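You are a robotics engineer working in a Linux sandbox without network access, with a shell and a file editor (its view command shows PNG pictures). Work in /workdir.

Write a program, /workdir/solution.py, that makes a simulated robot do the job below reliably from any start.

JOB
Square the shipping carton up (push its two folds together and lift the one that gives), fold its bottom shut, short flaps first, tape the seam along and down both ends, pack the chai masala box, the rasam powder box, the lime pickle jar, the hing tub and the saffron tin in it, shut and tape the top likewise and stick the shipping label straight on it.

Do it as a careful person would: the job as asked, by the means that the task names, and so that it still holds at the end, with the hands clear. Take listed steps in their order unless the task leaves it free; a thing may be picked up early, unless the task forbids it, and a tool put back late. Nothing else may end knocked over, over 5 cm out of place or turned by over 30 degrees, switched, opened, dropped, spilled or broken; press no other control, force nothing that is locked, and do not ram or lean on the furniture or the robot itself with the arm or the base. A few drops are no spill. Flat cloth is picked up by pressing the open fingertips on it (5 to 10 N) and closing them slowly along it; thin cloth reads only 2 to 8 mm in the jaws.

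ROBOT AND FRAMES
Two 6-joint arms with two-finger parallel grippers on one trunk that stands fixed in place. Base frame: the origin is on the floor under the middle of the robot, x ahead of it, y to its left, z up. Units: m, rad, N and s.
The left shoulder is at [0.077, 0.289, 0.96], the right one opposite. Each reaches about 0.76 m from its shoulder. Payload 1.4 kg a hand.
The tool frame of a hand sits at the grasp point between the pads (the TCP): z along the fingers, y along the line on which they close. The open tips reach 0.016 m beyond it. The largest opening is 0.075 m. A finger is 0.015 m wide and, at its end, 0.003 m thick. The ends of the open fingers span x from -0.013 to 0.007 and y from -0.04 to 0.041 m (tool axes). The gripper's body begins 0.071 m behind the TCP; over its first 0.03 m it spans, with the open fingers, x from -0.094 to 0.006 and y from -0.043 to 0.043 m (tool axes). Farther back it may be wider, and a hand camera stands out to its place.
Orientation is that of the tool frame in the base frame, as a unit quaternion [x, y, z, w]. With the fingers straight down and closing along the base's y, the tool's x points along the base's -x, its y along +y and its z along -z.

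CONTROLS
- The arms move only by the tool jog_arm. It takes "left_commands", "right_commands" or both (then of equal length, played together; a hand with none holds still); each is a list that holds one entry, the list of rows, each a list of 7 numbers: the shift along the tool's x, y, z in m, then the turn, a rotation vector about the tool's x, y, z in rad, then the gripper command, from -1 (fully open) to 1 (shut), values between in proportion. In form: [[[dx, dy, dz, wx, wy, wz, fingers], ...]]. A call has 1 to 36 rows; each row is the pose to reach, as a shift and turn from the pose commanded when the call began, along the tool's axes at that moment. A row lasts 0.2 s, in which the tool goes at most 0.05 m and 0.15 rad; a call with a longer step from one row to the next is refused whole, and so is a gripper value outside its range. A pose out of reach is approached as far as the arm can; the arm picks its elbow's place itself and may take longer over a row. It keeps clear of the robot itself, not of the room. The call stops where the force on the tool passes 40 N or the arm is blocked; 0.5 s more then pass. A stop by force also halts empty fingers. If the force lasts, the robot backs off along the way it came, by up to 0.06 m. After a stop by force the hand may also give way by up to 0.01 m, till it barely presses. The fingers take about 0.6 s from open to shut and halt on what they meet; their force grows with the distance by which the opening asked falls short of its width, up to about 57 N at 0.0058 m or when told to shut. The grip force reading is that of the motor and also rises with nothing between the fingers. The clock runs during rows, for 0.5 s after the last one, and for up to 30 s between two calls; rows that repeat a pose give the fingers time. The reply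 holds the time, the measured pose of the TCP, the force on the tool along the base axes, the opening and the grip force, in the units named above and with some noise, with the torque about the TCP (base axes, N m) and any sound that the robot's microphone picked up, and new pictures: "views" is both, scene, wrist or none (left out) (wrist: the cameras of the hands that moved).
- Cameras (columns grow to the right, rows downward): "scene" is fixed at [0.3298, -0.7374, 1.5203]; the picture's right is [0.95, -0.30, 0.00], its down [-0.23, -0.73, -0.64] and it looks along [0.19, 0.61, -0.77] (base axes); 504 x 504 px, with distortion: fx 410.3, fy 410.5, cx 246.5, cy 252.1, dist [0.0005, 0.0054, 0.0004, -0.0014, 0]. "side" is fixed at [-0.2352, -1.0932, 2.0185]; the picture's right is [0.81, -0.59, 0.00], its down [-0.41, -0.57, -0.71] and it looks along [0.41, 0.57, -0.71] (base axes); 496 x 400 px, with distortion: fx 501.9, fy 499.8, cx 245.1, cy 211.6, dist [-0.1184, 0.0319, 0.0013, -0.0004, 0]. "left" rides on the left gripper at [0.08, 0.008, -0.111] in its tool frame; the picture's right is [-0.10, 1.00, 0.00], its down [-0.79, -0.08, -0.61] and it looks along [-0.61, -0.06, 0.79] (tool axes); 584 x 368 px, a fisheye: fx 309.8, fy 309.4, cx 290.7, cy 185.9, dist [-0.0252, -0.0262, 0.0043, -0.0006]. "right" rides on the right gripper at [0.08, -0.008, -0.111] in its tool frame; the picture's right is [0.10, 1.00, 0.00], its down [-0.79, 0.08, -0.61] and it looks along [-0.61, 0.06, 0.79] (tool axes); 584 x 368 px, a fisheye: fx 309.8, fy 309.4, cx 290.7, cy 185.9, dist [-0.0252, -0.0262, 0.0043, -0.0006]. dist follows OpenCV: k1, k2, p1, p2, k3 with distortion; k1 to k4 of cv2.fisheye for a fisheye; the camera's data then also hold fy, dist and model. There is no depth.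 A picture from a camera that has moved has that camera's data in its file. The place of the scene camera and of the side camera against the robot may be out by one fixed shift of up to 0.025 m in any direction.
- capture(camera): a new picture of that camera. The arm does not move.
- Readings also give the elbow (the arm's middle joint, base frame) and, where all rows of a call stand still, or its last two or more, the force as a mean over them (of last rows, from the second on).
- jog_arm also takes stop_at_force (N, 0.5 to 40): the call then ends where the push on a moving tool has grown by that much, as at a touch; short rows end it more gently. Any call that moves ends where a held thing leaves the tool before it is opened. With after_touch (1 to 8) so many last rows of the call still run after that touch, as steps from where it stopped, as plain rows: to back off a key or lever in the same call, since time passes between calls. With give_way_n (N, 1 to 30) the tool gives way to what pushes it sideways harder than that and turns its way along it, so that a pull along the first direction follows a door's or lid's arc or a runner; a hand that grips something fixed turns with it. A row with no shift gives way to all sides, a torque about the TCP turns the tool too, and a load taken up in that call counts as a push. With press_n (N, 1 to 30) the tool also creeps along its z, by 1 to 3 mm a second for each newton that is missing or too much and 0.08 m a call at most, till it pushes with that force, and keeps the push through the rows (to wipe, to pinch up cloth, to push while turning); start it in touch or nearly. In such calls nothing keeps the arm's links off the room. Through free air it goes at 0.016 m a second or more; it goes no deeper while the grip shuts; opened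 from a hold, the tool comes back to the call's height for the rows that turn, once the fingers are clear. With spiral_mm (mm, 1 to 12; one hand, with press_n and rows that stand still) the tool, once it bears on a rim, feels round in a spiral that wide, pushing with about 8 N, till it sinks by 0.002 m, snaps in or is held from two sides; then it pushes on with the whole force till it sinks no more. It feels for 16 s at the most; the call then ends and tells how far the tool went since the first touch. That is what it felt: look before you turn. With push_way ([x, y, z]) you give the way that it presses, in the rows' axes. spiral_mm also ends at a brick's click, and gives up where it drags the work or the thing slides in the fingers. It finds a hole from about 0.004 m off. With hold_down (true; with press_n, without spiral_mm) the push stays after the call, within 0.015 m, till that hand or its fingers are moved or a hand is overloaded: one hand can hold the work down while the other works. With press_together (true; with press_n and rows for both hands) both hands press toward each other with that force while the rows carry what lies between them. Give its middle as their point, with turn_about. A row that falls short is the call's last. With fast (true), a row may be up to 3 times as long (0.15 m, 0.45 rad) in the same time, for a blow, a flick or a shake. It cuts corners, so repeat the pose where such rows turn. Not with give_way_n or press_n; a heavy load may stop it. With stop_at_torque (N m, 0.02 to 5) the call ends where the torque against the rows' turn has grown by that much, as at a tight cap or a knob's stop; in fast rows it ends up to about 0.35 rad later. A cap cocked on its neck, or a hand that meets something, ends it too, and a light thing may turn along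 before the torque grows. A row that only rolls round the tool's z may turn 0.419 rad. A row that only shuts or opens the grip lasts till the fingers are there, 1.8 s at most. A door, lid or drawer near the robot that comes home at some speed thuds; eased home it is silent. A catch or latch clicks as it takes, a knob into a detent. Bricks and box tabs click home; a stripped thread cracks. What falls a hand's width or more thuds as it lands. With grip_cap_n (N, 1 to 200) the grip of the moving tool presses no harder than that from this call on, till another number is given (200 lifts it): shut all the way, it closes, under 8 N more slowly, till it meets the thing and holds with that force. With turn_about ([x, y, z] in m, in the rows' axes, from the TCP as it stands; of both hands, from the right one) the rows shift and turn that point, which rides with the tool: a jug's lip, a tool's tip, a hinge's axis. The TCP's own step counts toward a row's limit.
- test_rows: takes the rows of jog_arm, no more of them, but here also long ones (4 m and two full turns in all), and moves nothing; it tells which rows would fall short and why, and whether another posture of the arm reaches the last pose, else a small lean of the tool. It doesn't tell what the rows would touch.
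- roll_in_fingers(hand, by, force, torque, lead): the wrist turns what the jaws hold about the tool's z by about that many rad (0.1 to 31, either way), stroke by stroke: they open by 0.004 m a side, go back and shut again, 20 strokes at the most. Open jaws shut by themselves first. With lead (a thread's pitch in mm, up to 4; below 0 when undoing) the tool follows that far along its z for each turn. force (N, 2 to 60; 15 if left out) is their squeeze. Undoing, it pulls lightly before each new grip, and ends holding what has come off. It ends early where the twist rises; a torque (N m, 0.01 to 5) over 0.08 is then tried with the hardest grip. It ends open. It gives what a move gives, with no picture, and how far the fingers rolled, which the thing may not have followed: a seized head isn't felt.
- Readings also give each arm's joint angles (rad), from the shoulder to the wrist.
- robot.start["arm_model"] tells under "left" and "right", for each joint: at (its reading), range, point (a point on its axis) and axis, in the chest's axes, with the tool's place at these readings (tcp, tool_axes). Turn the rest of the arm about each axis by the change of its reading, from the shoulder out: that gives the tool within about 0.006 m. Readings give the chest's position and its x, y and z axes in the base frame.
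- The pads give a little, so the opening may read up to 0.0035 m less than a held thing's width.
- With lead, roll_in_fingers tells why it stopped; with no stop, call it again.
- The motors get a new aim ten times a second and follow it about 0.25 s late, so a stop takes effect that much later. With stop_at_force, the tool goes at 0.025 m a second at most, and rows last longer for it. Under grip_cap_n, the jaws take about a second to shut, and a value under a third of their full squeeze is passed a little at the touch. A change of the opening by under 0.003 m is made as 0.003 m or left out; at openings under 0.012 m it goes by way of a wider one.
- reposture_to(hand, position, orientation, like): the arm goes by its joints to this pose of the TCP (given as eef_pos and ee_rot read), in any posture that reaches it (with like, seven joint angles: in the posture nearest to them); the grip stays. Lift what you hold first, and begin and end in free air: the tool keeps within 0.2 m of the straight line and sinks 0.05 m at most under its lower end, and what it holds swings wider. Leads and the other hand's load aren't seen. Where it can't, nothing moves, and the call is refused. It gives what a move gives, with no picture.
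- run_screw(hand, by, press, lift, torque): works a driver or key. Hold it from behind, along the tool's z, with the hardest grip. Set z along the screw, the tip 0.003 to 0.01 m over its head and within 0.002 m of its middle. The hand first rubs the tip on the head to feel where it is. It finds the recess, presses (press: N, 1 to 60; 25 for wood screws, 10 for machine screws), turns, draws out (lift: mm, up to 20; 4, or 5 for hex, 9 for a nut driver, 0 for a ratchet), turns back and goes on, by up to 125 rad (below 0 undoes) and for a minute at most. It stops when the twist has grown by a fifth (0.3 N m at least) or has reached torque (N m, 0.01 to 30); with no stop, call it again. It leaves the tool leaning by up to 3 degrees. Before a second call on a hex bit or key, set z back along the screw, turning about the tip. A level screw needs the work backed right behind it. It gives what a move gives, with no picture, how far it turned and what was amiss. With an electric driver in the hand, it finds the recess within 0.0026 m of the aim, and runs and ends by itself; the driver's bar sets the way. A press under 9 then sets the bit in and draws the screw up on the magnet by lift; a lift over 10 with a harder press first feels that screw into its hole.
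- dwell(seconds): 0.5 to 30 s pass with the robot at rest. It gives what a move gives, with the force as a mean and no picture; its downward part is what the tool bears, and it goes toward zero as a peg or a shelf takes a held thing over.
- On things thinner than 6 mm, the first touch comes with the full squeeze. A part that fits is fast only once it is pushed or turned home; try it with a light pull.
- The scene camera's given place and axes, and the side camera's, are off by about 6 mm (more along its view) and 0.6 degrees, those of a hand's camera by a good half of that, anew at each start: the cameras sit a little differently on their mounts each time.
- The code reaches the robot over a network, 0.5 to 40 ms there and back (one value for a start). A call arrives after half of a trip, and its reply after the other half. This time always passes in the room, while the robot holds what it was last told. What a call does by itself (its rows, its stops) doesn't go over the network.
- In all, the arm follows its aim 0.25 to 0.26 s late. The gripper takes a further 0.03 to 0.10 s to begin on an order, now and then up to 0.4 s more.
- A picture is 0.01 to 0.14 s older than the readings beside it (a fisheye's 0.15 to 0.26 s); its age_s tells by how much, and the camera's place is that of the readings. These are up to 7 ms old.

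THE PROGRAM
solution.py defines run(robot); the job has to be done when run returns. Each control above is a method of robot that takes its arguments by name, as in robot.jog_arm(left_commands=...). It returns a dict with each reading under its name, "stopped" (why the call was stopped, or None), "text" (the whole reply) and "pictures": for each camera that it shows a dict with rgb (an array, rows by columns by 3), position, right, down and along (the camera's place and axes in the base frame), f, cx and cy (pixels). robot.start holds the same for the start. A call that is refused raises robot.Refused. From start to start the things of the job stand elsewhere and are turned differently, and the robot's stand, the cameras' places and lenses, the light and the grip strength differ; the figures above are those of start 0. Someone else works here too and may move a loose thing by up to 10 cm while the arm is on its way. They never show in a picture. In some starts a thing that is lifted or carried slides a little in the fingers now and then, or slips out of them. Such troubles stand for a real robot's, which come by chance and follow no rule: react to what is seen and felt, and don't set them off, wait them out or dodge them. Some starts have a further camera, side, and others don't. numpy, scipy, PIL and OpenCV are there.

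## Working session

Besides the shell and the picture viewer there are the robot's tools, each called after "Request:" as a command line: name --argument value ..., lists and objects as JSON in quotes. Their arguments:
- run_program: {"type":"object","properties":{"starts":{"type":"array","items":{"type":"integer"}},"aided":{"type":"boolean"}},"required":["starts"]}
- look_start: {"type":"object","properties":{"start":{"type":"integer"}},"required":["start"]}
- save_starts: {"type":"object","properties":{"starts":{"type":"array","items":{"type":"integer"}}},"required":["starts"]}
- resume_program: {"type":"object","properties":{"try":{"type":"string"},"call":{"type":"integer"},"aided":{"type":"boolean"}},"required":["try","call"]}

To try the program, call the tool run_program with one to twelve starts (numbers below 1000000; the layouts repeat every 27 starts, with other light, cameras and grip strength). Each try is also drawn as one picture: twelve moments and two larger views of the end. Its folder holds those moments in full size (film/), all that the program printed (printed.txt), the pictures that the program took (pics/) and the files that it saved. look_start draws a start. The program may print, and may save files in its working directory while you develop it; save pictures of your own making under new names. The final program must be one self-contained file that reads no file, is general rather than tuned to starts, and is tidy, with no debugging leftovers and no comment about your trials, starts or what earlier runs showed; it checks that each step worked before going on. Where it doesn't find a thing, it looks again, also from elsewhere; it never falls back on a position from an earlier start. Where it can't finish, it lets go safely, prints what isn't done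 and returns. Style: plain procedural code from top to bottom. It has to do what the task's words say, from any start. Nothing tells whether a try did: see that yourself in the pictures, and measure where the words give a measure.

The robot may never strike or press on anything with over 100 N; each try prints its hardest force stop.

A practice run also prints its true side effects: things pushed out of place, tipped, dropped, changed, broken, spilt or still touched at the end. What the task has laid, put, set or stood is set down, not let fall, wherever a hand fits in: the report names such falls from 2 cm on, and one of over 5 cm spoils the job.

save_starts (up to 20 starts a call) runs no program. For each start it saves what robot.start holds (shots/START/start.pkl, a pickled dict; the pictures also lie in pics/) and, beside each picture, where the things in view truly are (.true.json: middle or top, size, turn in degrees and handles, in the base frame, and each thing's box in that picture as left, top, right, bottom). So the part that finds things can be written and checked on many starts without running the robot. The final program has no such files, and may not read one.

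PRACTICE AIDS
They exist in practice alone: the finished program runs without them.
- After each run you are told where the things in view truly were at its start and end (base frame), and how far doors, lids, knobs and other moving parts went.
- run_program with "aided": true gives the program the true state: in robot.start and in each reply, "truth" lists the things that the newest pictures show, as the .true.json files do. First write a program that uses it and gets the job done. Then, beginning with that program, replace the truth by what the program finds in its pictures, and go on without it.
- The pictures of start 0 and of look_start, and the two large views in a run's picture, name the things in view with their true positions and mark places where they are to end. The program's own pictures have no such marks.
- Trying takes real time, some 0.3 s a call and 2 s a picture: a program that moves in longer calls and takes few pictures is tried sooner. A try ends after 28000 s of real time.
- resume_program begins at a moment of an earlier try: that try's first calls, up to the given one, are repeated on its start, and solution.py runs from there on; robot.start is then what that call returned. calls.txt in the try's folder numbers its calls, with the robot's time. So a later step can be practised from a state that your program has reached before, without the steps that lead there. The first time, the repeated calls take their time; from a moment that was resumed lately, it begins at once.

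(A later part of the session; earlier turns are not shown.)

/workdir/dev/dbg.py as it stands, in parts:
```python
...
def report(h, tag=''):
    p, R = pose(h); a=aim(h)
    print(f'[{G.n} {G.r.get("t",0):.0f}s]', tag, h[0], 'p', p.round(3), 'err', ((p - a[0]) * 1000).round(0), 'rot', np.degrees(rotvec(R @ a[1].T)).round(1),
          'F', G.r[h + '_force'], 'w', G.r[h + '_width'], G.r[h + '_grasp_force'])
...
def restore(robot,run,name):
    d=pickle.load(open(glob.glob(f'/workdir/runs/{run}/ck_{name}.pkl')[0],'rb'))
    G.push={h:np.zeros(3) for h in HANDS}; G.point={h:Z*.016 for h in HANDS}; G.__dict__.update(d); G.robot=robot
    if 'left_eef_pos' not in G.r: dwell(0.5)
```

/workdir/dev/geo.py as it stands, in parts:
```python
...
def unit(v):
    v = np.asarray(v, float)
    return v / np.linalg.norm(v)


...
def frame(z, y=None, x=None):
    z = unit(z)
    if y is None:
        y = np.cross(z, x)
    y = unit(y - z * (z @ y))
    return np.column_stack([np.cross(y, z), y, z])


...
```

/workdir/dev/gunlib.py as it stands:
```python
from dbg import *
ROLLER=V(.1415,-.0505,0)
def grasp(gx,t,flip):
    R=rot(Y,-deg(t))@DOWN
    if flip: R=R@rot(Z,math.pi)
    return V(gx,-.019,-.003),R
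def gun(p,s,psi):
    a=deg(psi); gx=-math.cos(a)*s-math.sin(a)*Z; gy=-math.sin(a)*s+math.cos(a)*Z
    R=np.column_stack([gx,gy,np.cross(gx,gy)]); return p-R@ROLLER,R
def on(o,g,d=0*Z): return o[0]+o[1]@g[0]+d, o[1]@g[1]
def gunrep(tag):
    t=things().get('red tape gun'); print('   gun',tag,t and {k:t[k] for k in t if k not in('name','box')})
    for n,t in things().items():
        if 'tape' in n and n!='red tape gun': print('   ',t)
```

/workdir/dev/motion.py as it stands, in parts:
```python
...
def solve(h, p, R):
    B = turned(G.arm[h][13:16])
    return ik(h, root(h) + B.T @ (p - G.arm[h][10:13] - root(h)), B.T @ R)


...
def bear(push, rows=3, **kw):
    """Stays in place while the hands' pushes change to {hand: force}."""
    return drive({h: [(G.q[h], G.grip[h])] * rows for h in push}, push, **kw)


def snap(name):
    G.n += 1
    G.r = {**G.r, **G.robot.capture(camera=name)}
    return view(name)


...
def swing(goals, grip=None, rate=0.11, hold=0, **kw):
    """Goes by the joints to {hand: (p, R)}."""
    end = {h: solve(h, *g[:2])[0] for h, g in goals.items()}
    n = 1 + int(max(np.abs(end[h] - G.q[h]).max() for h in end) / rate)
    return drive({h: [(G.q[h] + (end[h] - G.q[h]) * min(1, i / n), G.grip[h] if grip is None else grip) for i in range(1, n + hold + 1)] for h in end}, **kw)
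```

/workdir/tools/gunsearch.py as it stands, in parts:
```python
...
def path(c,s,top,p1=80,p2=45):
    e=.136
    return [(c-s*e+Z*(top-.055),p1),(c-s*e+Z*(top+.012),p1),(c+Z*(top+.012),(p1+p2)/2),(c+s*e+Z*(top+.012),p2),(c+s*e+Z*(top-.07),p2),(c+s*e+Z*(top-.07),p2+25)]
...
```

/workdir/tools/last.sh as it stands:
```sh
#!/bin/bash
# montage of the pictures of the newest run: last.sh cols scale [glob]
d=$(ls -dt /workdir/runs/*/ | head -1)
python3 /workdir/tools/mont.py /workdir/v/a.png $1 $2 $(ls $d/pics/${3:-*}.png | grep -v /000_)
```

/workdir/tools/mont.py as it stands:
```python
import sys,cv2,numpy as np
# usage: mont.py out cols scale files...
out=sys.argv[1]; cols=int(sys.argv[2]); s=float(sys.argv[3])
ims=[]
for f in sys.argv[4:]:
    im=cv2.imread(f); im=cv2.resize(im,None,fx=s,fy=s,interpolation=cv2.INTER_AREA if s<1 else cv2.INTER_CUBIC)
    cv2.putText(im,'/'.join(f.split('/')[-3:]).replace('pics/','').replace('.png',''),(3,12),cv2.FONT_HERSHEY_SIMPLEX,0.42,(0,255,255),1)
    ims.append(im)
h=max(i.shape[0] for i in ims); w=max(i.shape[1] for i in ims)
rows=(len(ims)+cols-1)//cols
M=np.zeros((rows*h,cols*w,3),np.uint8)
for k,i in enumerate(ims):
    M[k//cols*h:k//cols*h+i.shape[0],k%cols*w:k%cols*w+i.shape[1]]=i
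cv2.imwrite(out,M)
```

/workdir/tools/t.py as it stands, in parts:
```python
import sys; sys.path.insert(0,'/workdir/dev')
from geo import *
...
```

View /workdir/v/a.png

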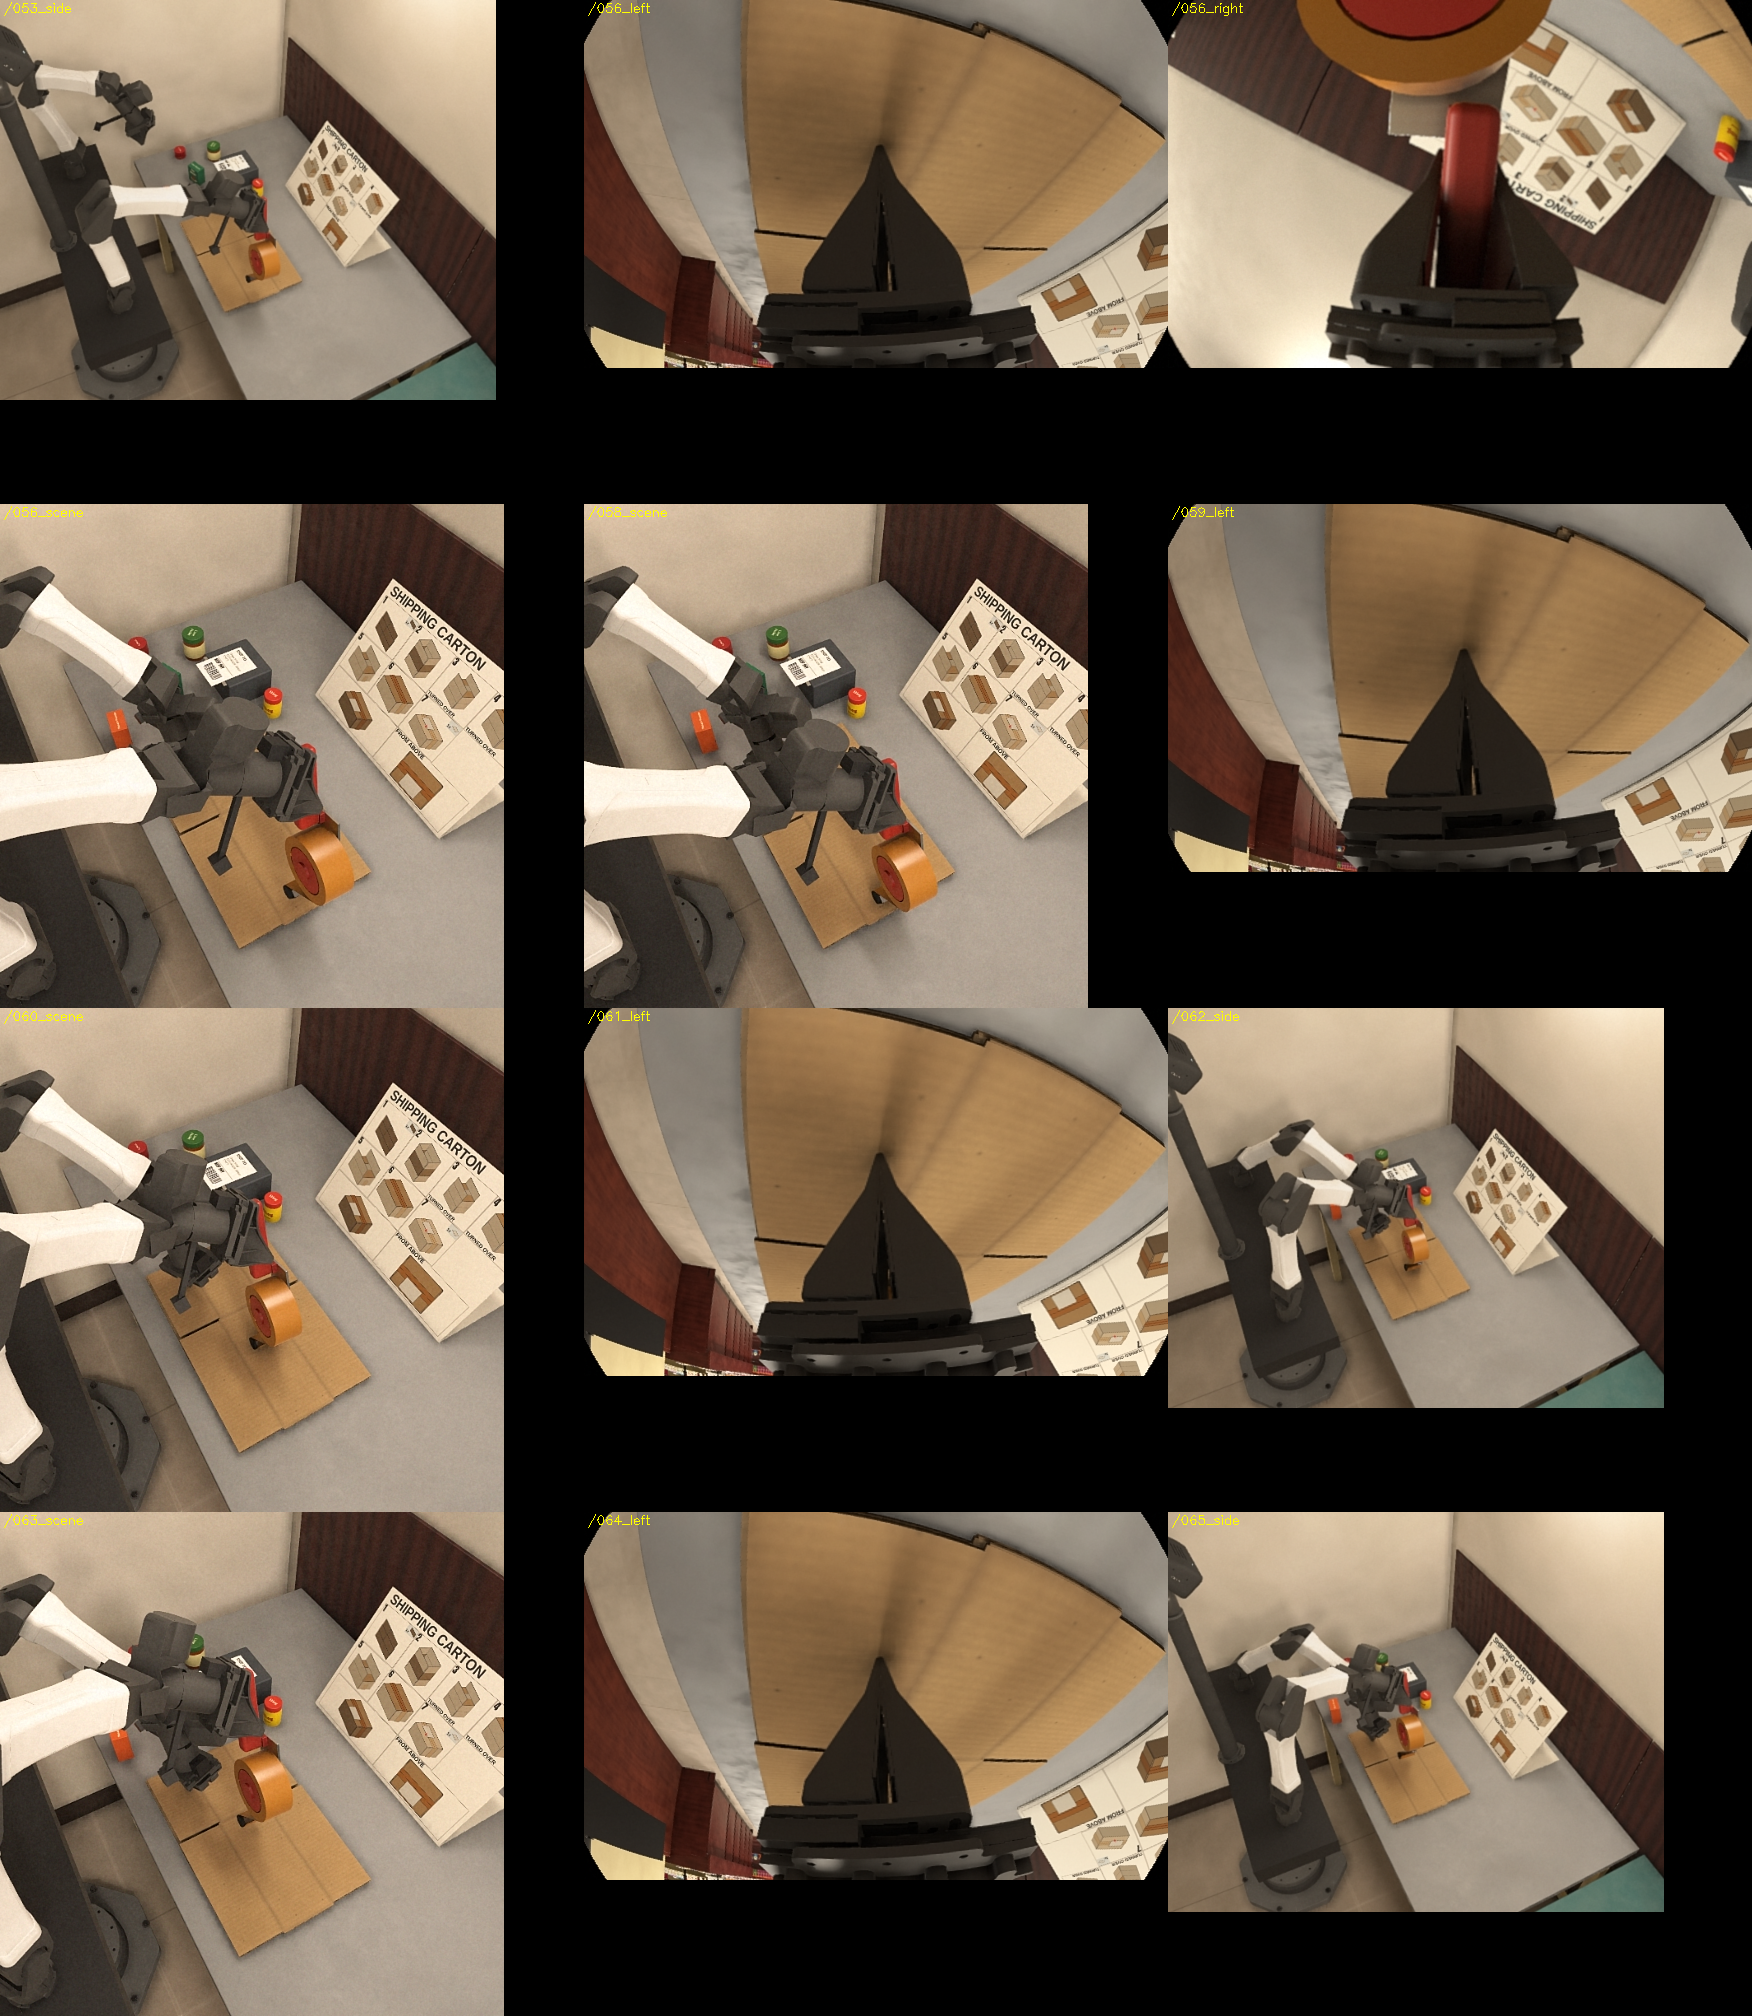

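```bash
cd /workdir; cat >> dev/dbg.py <<'EOF'
def peek(h, target, campos, up=12, zmin=0.775):
    """tool pose with the camera at campos and the target a little above the picture's middle"""
    best=None
    for r in range(0,360,10):
        d=unit(np.asarray(target)-campos); C=frame(d,Y if abs(d[1])<.9 else X)@rot(Z,deg(r))@rot(X,-deg(up))
        R=C@G.mount[h][1].T; p=campos-R@G.mount[h][0]
        q,m=solve(h,p,R)
        low=min((p+R@V(*c))[2]-rr for c,rr in (((0,0,.016),.005),((-.044,0,-.095),.05),((.083,0,-.118),.022),((-.044,0,-.166),.045)))
        s=min(m,0.3)-0.05*np.abs(q-G.q[h]).max()
        if low>zmin and m>.03 and (best is None or s>best[0]): best=(s,p,R)
    if best is None: print('no peek',campos)
    return best and best[1:]
EOF
cat > solution.py <<'EOF'
import sys; sys.path.insert(0, '/workdir/dev')
from gunlib import *
def run(robot):
    restore(robot,'023_start5','gun'); h='right'; g=G.g
    G.load[h]=(0.5,g[1].T@(V(.02,-.005,0)-g[0])); G.point[h]=g[1].T@(ROLLER-g[0])
    P=V(.48,-.2,.95)
    swing({h:on(gun(P,Y,20),g)},hold=2); report(h)
    for c in (V(.30,-.15,.95),V(.36,-.08,.9),V(.45,-.05,.87)):
        k=peek('left',P,c)
        if k: print(k[0]); 
    P=V(.48,-.2,.90)
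    swing({h:on(gun(P,Y,70),g)},hold=2); report(h)
    for c in (V(.30,-.15,.92),V(.34,-.08,.92),V(.45,-.03,.90)):
        k=peek('left',P,c)
        if k: print(k[0]); swing({'left':k},hold=2,views='wrist')
EOF
python3 - <<'EOF'
import sys; sys.path.insert(0,'/workdir/dev')
from gunlib import *
d=pickle.load(open('/workdir/runs/023_start5/ck_gun.pkl','rb')); G.__dict__.update(d)
g=G.g
for P,psi in ((V(.48,-.2,.95),20),(V(.48,-.2,.9),70),(V(.48,-.15,.95),45)):
    print(solve('right',*on(gun(P,Y,psi),g)))
    for c in (V(.30,-.15,.95),V(.30,-.1,.9),V(.36,-.08,.9),V(.45,-.05,.87),V(.45,-.03,.90),V(.55,-.03,.9),V(.4,-.0,.85)):
        k=peek('left',P,c)
        if k: print(c,k[0],k[1][:,2])
EOF
```

```text
(array([ 0.911 ,  0.6707,  1.2523,  0.486 ,  2.905 , -0.4424]), np.float64(0.20099087220642264))
[ 0.3  -0.15  0.95] [ 0.431  -0.1816  0.9754] [ 0.8481 -0.315  -0.426 ]
[ 0.3 -0.1  0.9] [ 0.4056 -0.1674  0.9557] [ 0.9135 -0.3603 -0.1889]
[ 0.36 -0.08  0.9 ] [ 0.4445 -0.1679  0.9627] [ 0.7274 -0.6676 -0.1584]
[ 0.45 -0.05  0.87] [ 0.4771 -0.1544  0.9546] [ 0.0957 -0.9944  0.0448]
[ 0.45 -0.03  0.9 ] [ 0.4813 -0.1491  0.9603] [ 0.0033 -0.9913 -0.1319]
[ 0.55 -0.03  0.9 ] [ 0.4919 -0.1401  0.9575] [-0.186  -0.9733 -0.1345]
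[ 0.4  -0.    0.85] [ 0.4472 -0.1013  0.9294] [ 0.2742 -0.9617 -0.0018]
(array([0.5344, 0.0511, 1.671 , 0.4737, 2.2005, 0.0039]), np.float64(0.9054853193865107))
[ 0.3  -0.15  0.95] [ 0.434  -0.1761  0.9379] [ 0.6931 -0.3773 -0.6142]
[ 0.3 -0.1  0.9] [ 0.4135 -0.173   0.9243] [ 0.8593 -0.3095 -0.4072]
[ 0.36 -0.08  0.9 ] [ 0.4522 -0.1783  0.9255] [ 0.6897 -0.5852 -0.4265]
[ 0.45 -0.05  0.87] [ 0.4805 -0.1737  0.9206] [ 0.0984 -0.9654 -0.2414]
[ 0.45 -0.03  0.9 ] [ 0.4691 -0.1634  0.9255] [ 0.2294 -0.8749 -0.4265]
[ 0.55 -0.03  0.9 ] [ 0.4869 -0.1496  0.9224] [-0.1442 -0.9155 -0.3755]
[ 0.4  -0.    0.85] [ 0.453  -0.114   0.9047] [ 0.2548 -0.9455 -0.2028]
(array([ 0.8639,  0.597 ,  0.932 ,  0.9289,  2.6634, -0.0295]), np.float64(0.44256186397852826))
[ 0.3  -0.15  0.95] [ 0.4347 -0.141   0.9742] [ 0.9015 -0.1493 -0.4063]
[ 0.3 -0.1  0.9] [ 0.4167 -0.1432  0.9576] [ 0.9846 -0.0913 -0.1491]
[ 0.36 -0.08  0.9 ] [ 0.4596 -0.1437  0.9695] [ 0.8986 -0.4286 -0.0945]
[ 0.45 -0.05  0.87] [ 0.4791 -0.1366  0.9723] [ 0.2344 -0.9499  0.2069]
[ 0.45 -0.03  0.9 ] [ 0.4841 -0.1405  0.9737] [ 0.1401 -0.9888 -0.0517]
[ 0.55 -0.03  0.9 ] [ 0.4721 -0.1246  0.9614] [-0.1901 -0.9809  0.0418]
[ 0.4  -0.    0.85] [ 0.4512 -0.0895  0.9404] [ 0.4242 -0.9014  0.0865]
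```

```bash
cd /workdir; cat > solution.py <<'EOF'
import sys; sys.path.insert(0, '/workdir/dev')
from gunlib import *
def run(robot):
    restore(robot,'023_start5','gun'); h='right'; g=G.g
    G.load[h]=(0.5,g[1].T@(V(.02,-.005,0)-g[0])); G.point[h]=g[1].T@(ROLLER-g[0])
    P=V(.5,-.22,.89)
    swing({h:on(gun(P,Y,70),g)},hold=2); report(h)
    for c in (V(.47,-.03,.86),V(.36,-.08,.86),V(.31,-.17,.86)):
        k=peek('left',P,c)
        if k: print(k[0]); swing({'left':k},hold=2,views='wrist')
    go({h:[on(gun(P-V(0,0.02,.06),Y,70),g)]*2}); snap('left')
    go({h:[on(gun(P-V(0,0.02,.124),Y,70),g)]*2},step=.01); bear({h:-Z*12}); snap('left'); report(h)
    go({h:[on(gun(P-V(0,-0.04,.124),Y,70),g)]*2},step=.005); snap('left'); report(h); snap('scene')
EOF
```

```text
(no output)
```

Request:
resume_program --try "023_start5" --call 38

```text
start 5: the program ran to its end; ended at 96 s after 12 calls; force stops 0; side effects: order gun is still touched; picture: runs/025_start5/film.png
truly, at the start (base frame, m): shipping carton middle [0.478, -0.105, 0.742], turned -90.0 degrees; chai masala box middle [0.479, 0.19, 0.777], turned -68.0 degrees; shipping carton inside top [0.433, -0.105, 0.828], turned -90.0 degrees; rasam powder box middle [0.333, 0.112, 0.777], turned 81.0 degrees; lime pickle jar middle [0.588, 0.282, 0.775], turned -138.0 degrees; hing tub middle [0.658, 0.027, 0.771], turned -71.0 degrees; saffron tin middle [0.469, 0.352, 0.758], turned 96.0 degrees; shipping label middle [0.603, 0.14, 0.815], turned -90.0 degrees; shipping carton left bottom flap middle [0.388, -0.07, 0.749], turned to 0.0 degrees (shut 90.0, open 0.0); shipping carton front bottom flap middle [0.384, -0.105, 0.742], turned to 0.0 degrees (shut 90.0, open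 0.0); shipping carton left wall middle [0.478, -0.07, 0.749], turned to 2.0 degrees (shut 90.0, open 0.0); shipping carton back bottom flap middle [0.384, -0.275, 0.752], turned to 0.0 degrees (shut 90.0, open 0.0); shipping carton right bottom flap middle [0.388, -0.31, 0.745], turned to -0.0 degrees (shut 90.0, open 0.0); shipping carton back wall middle [0.478, -0.275, 0.752], turned to 178.0 degrees (shut 90.0, open 0.0); label feeder middle [0.629, 0.14, 0.777], turned -90.0 degrees; shipping carton left top flap middle [0.568, -0.07, 0.749], turned to 0.0 degrees (shut 90.0, open 0.0)
truly, at the end (base frame, m): shipping carton middle [0.478, -0.105, 0.742], turned -90.0 degrees; chai masala box middle [0.479, 0.19, 0.777], turned -68.0 degrees; shipping carton inside top [0.433, -0.105, 0.829], turned -90.0 degrees; lime pickle jar middle [0.588, 0.282, 0.775], turned -138.0 degrees; hing tub middle [0.658, 0.027, 0.771], turned -71.0 degrees; saffron tin middle [0.469, 0.352, 0.758], turned 96.0 degrees; shipping label middle [0.603, 0.14, 0.815], turned -90.0 degrees; red tape gun middle [0.504, -0.2, 0.914], turned -100.0 degrees; shipping carton back wall middle [0.478, -0.275, 0.751], turned to 178.0 degrees (shut 90.0, open 0.0); shipping carton front bottom flap middle [0.384, -0.105, 0.742], turned to -0.0 degrees (shut 90.0, open 0.0); shipping carton back bottom flap middle [0.384, -0.275, 0.752], turned to 0.0 degrees (shut 90.0, open 0.0); shipping carton left wall middle [0.478, -0.07, 0.749], turned to 2.0 degrees (shut 90.0, open 0.0); shipping carton left bottom flap middle [0.388, -0.07, 0.749], turned to 0.0 degrees (shut 90.0, open 0.0); shipping carton right wall middle [0.478, -0.31, 0.745], turned to 2.0 degrees (shut 90.0, open 0.0);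 shipping carton right bottom flap middle [0.388, -0.31, 0.745], turned to -0.0 degrees (shut 90.0, open 0.0); shipping carton front top flap middle [0.572, -0.105, 0.742], turned to 0.1 degrees (shut 90.0, open 0.0)
truly, parts that move: shipping carton left bottom flap turns from 90 (shut) to 0 (open) degrees: 0 at the start, 0 to 0 on the way, 0 at the end; shipping carton front bottom flap turns from 90 (shut) to 0 (open) degrees: 0 at the start, 0 to 0 on the way, -0 at the end; shipping carton left wall turns from 90 (shut) to 0 (open) degrees: 2 at the start, 2 to 2 on the way, 2 at the end; shipping carton back bottom flap turns from 90 (shut) to 0 (open) degrees: 0 at the start, 0 to 0 on the way, 0 at the end; shipping carton right bottom flap turns from 90 (shut) to 0 (open) degrees: -0 at the start, -0 to -0 on the way, -0 at the end; shipping carton back wall turns from 90 (shut) to 0 (open) degrees: 178 at the start, 178 to 178 on the way, 178 at the end; shipping carton left top flap turns from 90 (shut) to 0 (open) degrees: 0 at the start, 0 to 0 on the way, 0 at the end; shipping carton back top flap turns from 90 (shut) to 0 (open) degrees: 0 at the start, 0 to 0 on the way, 0 at the end
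[39 81s]  r p [ 0.514 -0.173  1.074] err [11. 11. -9.] rot [-1.   1.   0.6] F [-5.1, -2.9, -6.8] w 0.0219 59.1
[ 0.4953 -0.1568  0.9057]
[ 0.4614 -0.1622  0.9019]
[ 0.4423 -0.1822  0.8938]
[47 93s]  r p [ 0.517 -0.195  0.959] err [14.  8.  1.] rot [-0.4 -0.6  0.7] F [-1.2, -0.2, 10.7] w 0.0219 59.6
[49 96s]  r p [ 0.514 -0.154  0.955] err [ 11. -10.  -3.] rot [-5.9  1.4 -1.6] F [-1.9, -4.2, 8.8] w 0.0219 59.0
```

```bash
cd /workdir; tools/last.sh 2 1.5 '*left'
```

```text
(no output)
```

View /workdir/v/a.png

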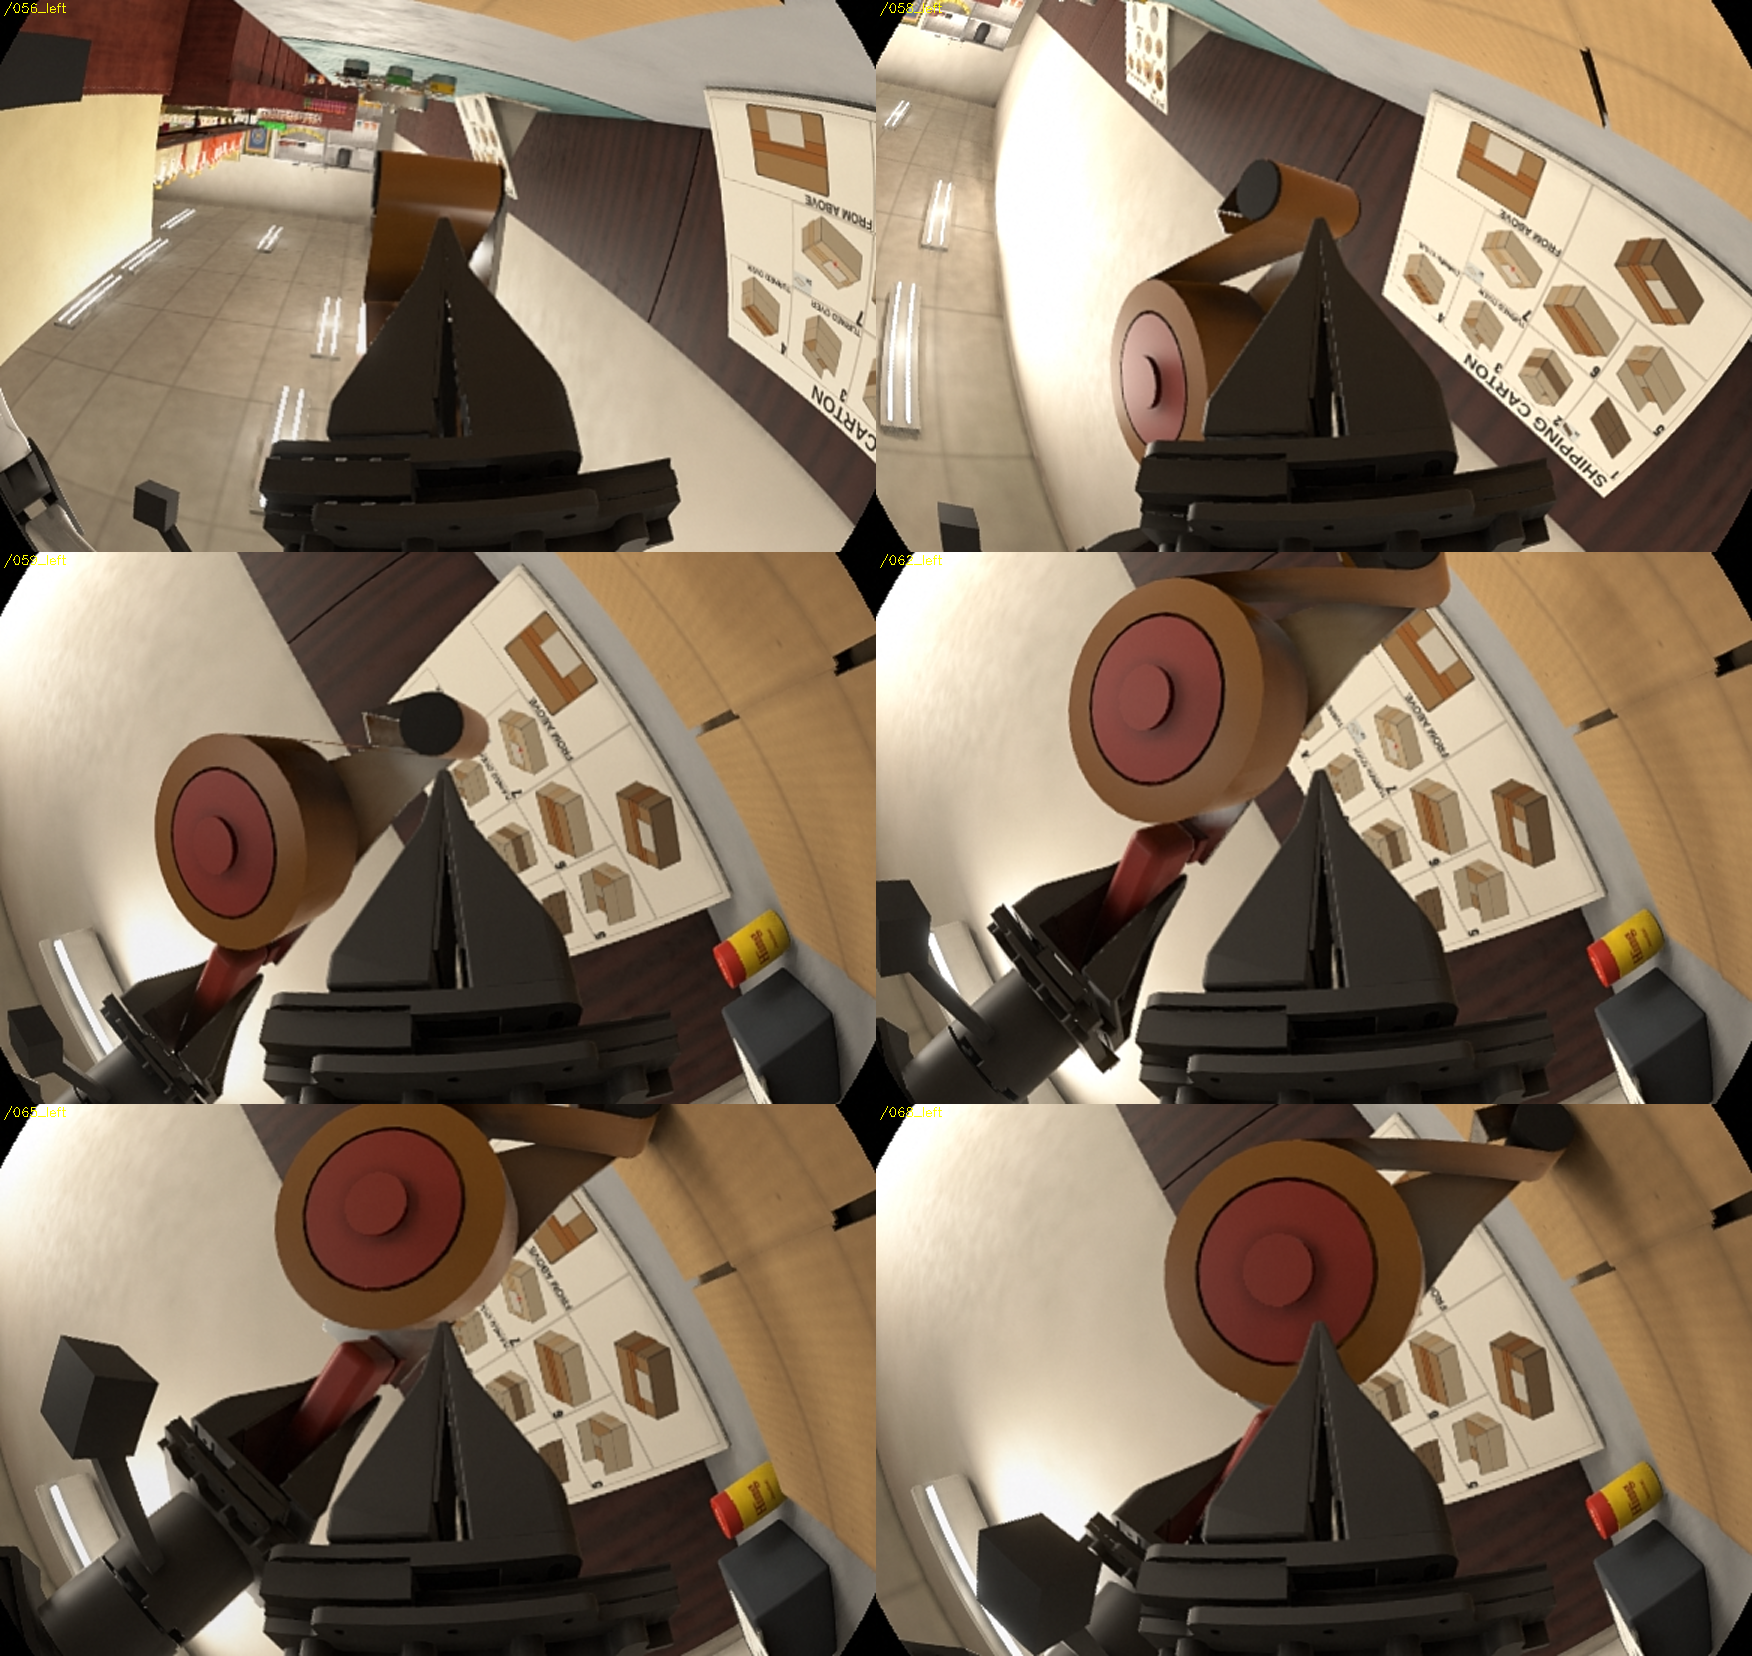

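```bash
cd /workdir; python3 - <<'EOF'
import cv2,glob
f=sorted(glob.glob('runs/025_start5/pics/*scene.png'))[-1]
a=cv2.imread(f)[250:480,140:400]; a=cv2.resize(a,None,fx=3.5,fy=3.5,interpolation=cv2.INTER_CUBIC)
b=cv2.imread('runs/025_start5/pics/059_left.png')[60:200,120:350]; b=cv2.resize(b,None,fx=4,fy=4,interpolation=cv2.INTER_CUBIC)
import numpy as np
M=np.zeros((a.shape[0],a.shape[1]+b.shape[1],3),np.uint8); M[:,:a.shape[1]]=a; M[:b.shape[0],a.shape[1]:]=b
cv2.imwrite('v/a.png',M)
EOF
```

```text
(no output)
```

View /workdir/v/a.png

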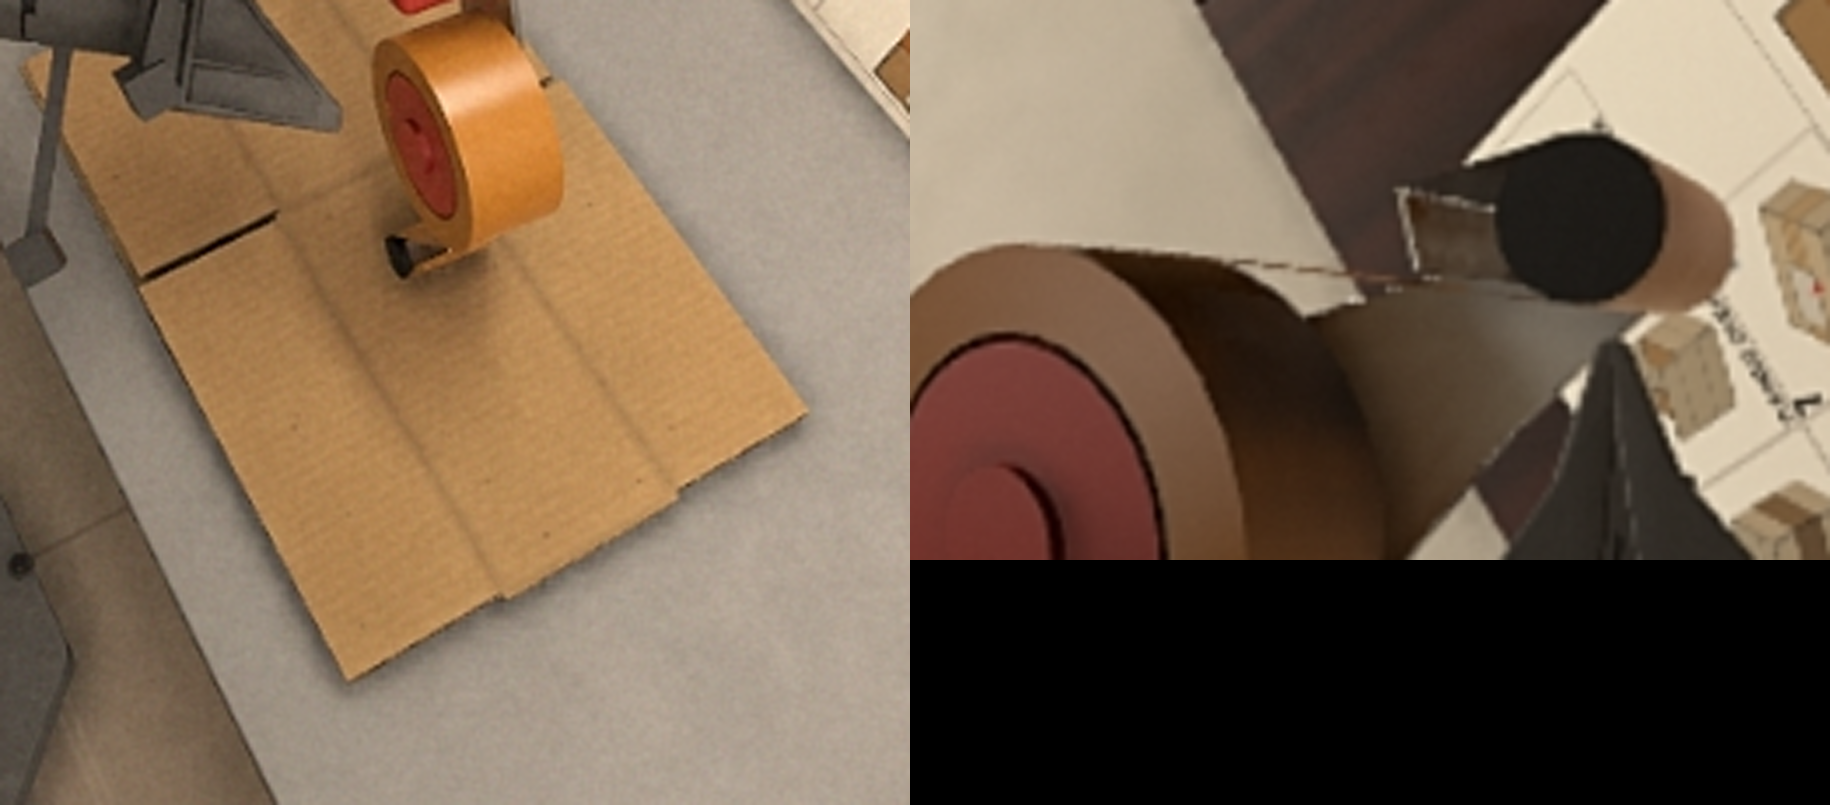

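```bash
cd /workdir; cat > solution.py <<'EOF'
import sys; sys.path.insert(0, '/workdir/dev')
from gunlib import *
def run(robot):
    restore(robot,'023_start5','gun'); h='right'; g=G.g
    G.load[h]=(0.5,g[1].T@(V(.02,-.005,0)-g[0])); G.point[h]=g[1].T@(ROLLER-g[0])
    def stroke(a,b,psi,F,s=Y):
        print(solve(h,*on(gun(a,s,psi),g))[1],solve(h,*on(gun(b,s,psi),g))[1])
        go({h:[on(gun(a+Z*.04,s,psi),g)]}); go({h:[on(gun(a,s,psi),g)]},step=.01); bear({h:-Z*F},rows=6); report(h,'down')
        go({h:[on(gun(b,s,psi),g)]},step=.006); report(h,'drawn')
        go({h:[on(gun(b+Z*.04,s,psi),g)]*2},step=.01,push={h:0*Z},views='scene'); report(h,'up'); gunrep('')
    stroke(V(.47,-.14,.764),V(.47,-.06,.762),70,8)
    stroke(V(.38,-.37,.766),V(.38,-.28,.766),70,8)
    stroke(V(.47,-.38,.766),V(.47,-.28,.766),100,8)
    stroke(V(.47,-.38,.766),V(.47,-.28,.766),45,8)
    stroke(V(.45,-.55,.752),V(.45,-.46,.752),70,8)
    snap('side')
EOF
```

```text
(no output)
```

Request:
resume_program --try "023_start5" --call 38

```text
start 5: the program ran to its end; ended at 133 s after 26 calls; force stops 0; side effects: order gun is still touched; picture: runs/026_start5/film.png
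truly, at the start (base frame, m): shipping carton middle [0.478, -0.105, 0.742], turned -90.0 degrees; chai masala box middle [0.479, 0.19, 0.777], turned -68.0 degrees; shipping carton inside top [0.433, -0.105, 0.828], turned -90.0 degrees; rasam powder box middle [0.333, 0.112, 0.777], turned 81.0 degrees; lime pickle jar middle [0.588, 0.282, 0.775], turned -138.0 degrees; hing tub middle [0.658, 0.027, 0.771], turned -71.0 degrees; saffron tin middle [0.469, 0.352, 0.758], turned 96.0 degrees; shipping label middle [0.603, 0.14, 0.815], turned -90.0 degrees; shipping carton left bottom flap middle [0.388, -0.07, 0.749], turned to 0.0 degrees (shut 90.0, open 0.0); shipping carton front bottom flap middle [0.384, -0.105, 0.742], turned to 0.0 degrees (shut 90.0, open 0.0); shipping carton left wall middle [0.478, -0.07, 0.749], turned to 2.0 degrees (shut 90.0, open 0.0); shipping carton back bottom flap middle [0.384, -0.275, 0.752], turned to 0.0 degrees (shut 90.0, open 0.0); shipping carton right bottom flap middle [0.388, -0.31, 0.745], turned to -0.0 degrees (shut 90.0, open 0.0); shipping carton back wall middle [0.478, -0.275, 0.752], turned to 178.0 degrees (shut 90.0, open 0.0); label feeder middle [0.629, 0.14, 0.777], turned -90.0 degrees; shipping carton left top flap middle [0.568, -0.07, 0.749], turned to 0.0 degrees (shut 90.0, open 0.0)
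truly, at the end (base frame, m): shipping carton middle [0.478, -0.105, 0.742], turned -90.0 degrees; chai masala box middle [0.479, 0.19, 0.777], turned -68.0 degrees; shipping carton inside top [0.433, -0.105, 0.828], turned -90.0 degrees; rasam powder box middle [0.333, 0.112, 0.777], turned 81.0 degrees; lime pickle jar middle [0.588, 0.282, 0.775], turned -138.0 degrees; hing tub middle [0.658, 0.027, 0.771], turned -71.0 degrees; saffron tin middle [0.469, 0.352, 0.758], turned 96.0 degrees; shipping label middle [0.603, 0.14, 0.815], turned -90.0 degrees; red tape gun middle [0.446, -0.462, 0.929], turned -105.0 degrees; shipping carton right wall middle [0.478, -0.31, 0.745], turned to 2.0 degrees (shut 90.0, open 0.0); shipping carton right bottom flap middle [0.388, -0.31, 0.745], turned to 0.0 degrees (shut 90.0, open 0.0); shipping carton back wall middle [0.478, -0.275, 0.752], turned to 178.0 degrees (shut 90.0, open 0.0); shipping carton back bottom flap middle [0.384, -0.275, 0.751], turned to 0.3 degrees (shut 90.0, open 0.0); shipping carton right top flap middle [0.568, -0.31, 0.745], turned to 0.0 degrees (shut 90.0, open 0.0); shipping carton back top flap middle [0.572, -0.275, 0.752], turned to 0.0 degrees (shut 90.0, open 0.0); shipping carton left bottom flap middle [0.388, -0.07, 0.749], turned to 0.0 degrees (shut 90.0, open 0.0)
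truly, parts that move: shipping carton left bottom flap turns from 90 (shut) to 0 (open) degrees: 0 at the start, 0 to 0 on the way, 0 at the end; shipping carton front bottom flap turns from 90 (shut) to 0 (open) degrees: 0 at the start, 0 to 0 on the way, 0 at the end; shipping carton left wall turns from 90 (shut) to 0 (open) degrees: 2 at the start, 2 to 2 on the way, 2 at the end; shipping carton back bottom flap turns from 90 (shut) to 0 (open) degrees: 0 at the start, 0 to 0.4 on the way, 0.3 at the end; shipping carton right bottom flap turns from 90 (shut) to 0 (open) degrees: -0 at the start, -0 to -0 on the way, 0 at the end; shipping carton back wall turns from 90 (shut) to 0 (open) degrees: 178 at the start, 178 to 178 on the way, 178 at the end; shipping carton left top flap turns from 90 (shut) to 0 (open) degrees: 0 at the start, 0 to 0 on the way, 0 at the end; shipping carton back top flap turns from 90 (shut) to 0 (open) degrees: 0 at the start, 0 to 0 on the way, 0 at the end
0.783868985908657 0.678041250128337
[41 84s] down r p [ 0.486 -0.095  0.961] err [13.  8.  4.] rot [ 0.  -1.7 -0.8] F [-2.3, -1.1, 9.6] w 0.0219 58.4
[42 87s] drawn r p [ 0.485 -0.03   0.955] err [12. -6.  1.] rot [-4.7 -0.1 -1. ] F [-2.2, -5.8, 5.2] w 0.0219 59.2
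[43 89s] up r p [ 0.484 -0.019  0.976] err [ 11.   5. -19.] rot [-1.8  1.3 -0.9] F [2.1, -0.4, -6.2] w 0.0219 58.9
   gun  None
0.3930374934990559 0.4810927791345643
[46 95s] down r p [ 0.395 -0.33   0.957] err [12.  3. -1.] rot [-0.8  0.7  0.6] F [-2.0, 0.9, 7.3] w 0.0219 59.4
[47 98s] drawn r p [ 0.389 -0.251  0.955] err [ 6. -7. -4.] rot [-5.5  2.6 -1. ] F [-1.9, -4.1, 3.4] w 0.0219 58.9
[48 100s] up r p [ 0.393 -0.238  0.999] err [10.  5.  0.] rot [-0.5  0.3 -0.9] F [0.6, -1.4, -7.8] w 0.0219 58.7
   gun  None
0.8723494477297655 0.7056172072491491
[51 105s] down r p [ 0.482 -0.447  0.95 ] err [ 9. -2. -1.] rot [-0.4 -0.3 -0.1] F [-0.7, -0.7, 6.9] w 0.0219 59.1
[52 109s] drawn r p [ 0.488 -0.353  0.955] err [15. -9.  4.] rot [-2.7 -1.5 -1.1] F [3.1, -3.2, 4.2] w 0.0219 59.3
[53 110s] up r p [ 0.482 -0.346  0.985] err [ 9. -1. -6.] rot [-1.2  1.6 -0.8] F [0.6, -2.5, -7.7] w 0.0219 58.8
   gun  None
0.6323735515867148 0.5971729380935367
[56 116s] down r p [ 0.482 -0.259  0.919] err [ 9.  6. -6.] rot [-1.   0.8  0.1] F [0.5, -0.5, 6.2] w 0.0219 59.1
[57 120s] drawn r p [ 0.478 -0.17   0.913] err [  5.  -4. -12.] rot [-4.6  3.1 -1.1] F [-2.7, -5.4, 3.6] w 0.0219 59.3
[58 122s] up r p [ 0.484 -0.159  0.953] err [ 11.   7. -12.] rot [-0.2  0.9 -0.9] F [1.3, -1.3, -6.7] w 0.0219 59.0
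   gun  None
0.7626415458108688 0.6075246621957482
[61 128s] down r p [ 0.464 -0.518  0.948] err [11. -4.  4.] rot [-1.5 -0.9  0.3] F [-0.8, 0.7, 8.2] w 0.0219 59.5
[62 131s] drawn r p [ 0.464 -0.429  0.947] err [11. -5.  3.] rot [-2.3 -0.1 -0.3] F [3.6, -2.7, 3.4] w 0.0219 59.0
[63 133s] up r p [ 0.46  -0.423  0.978] err [ 7.  1. -7.] rot [-0.3  1.7 -1. ] F [0.1, -1.4, -7.3] w 0.0219 58.7
   gun  None
```

```bash
cd /workdir; tools/last.sh 3 1.2 '*scene'
```

```text
(no output)
```

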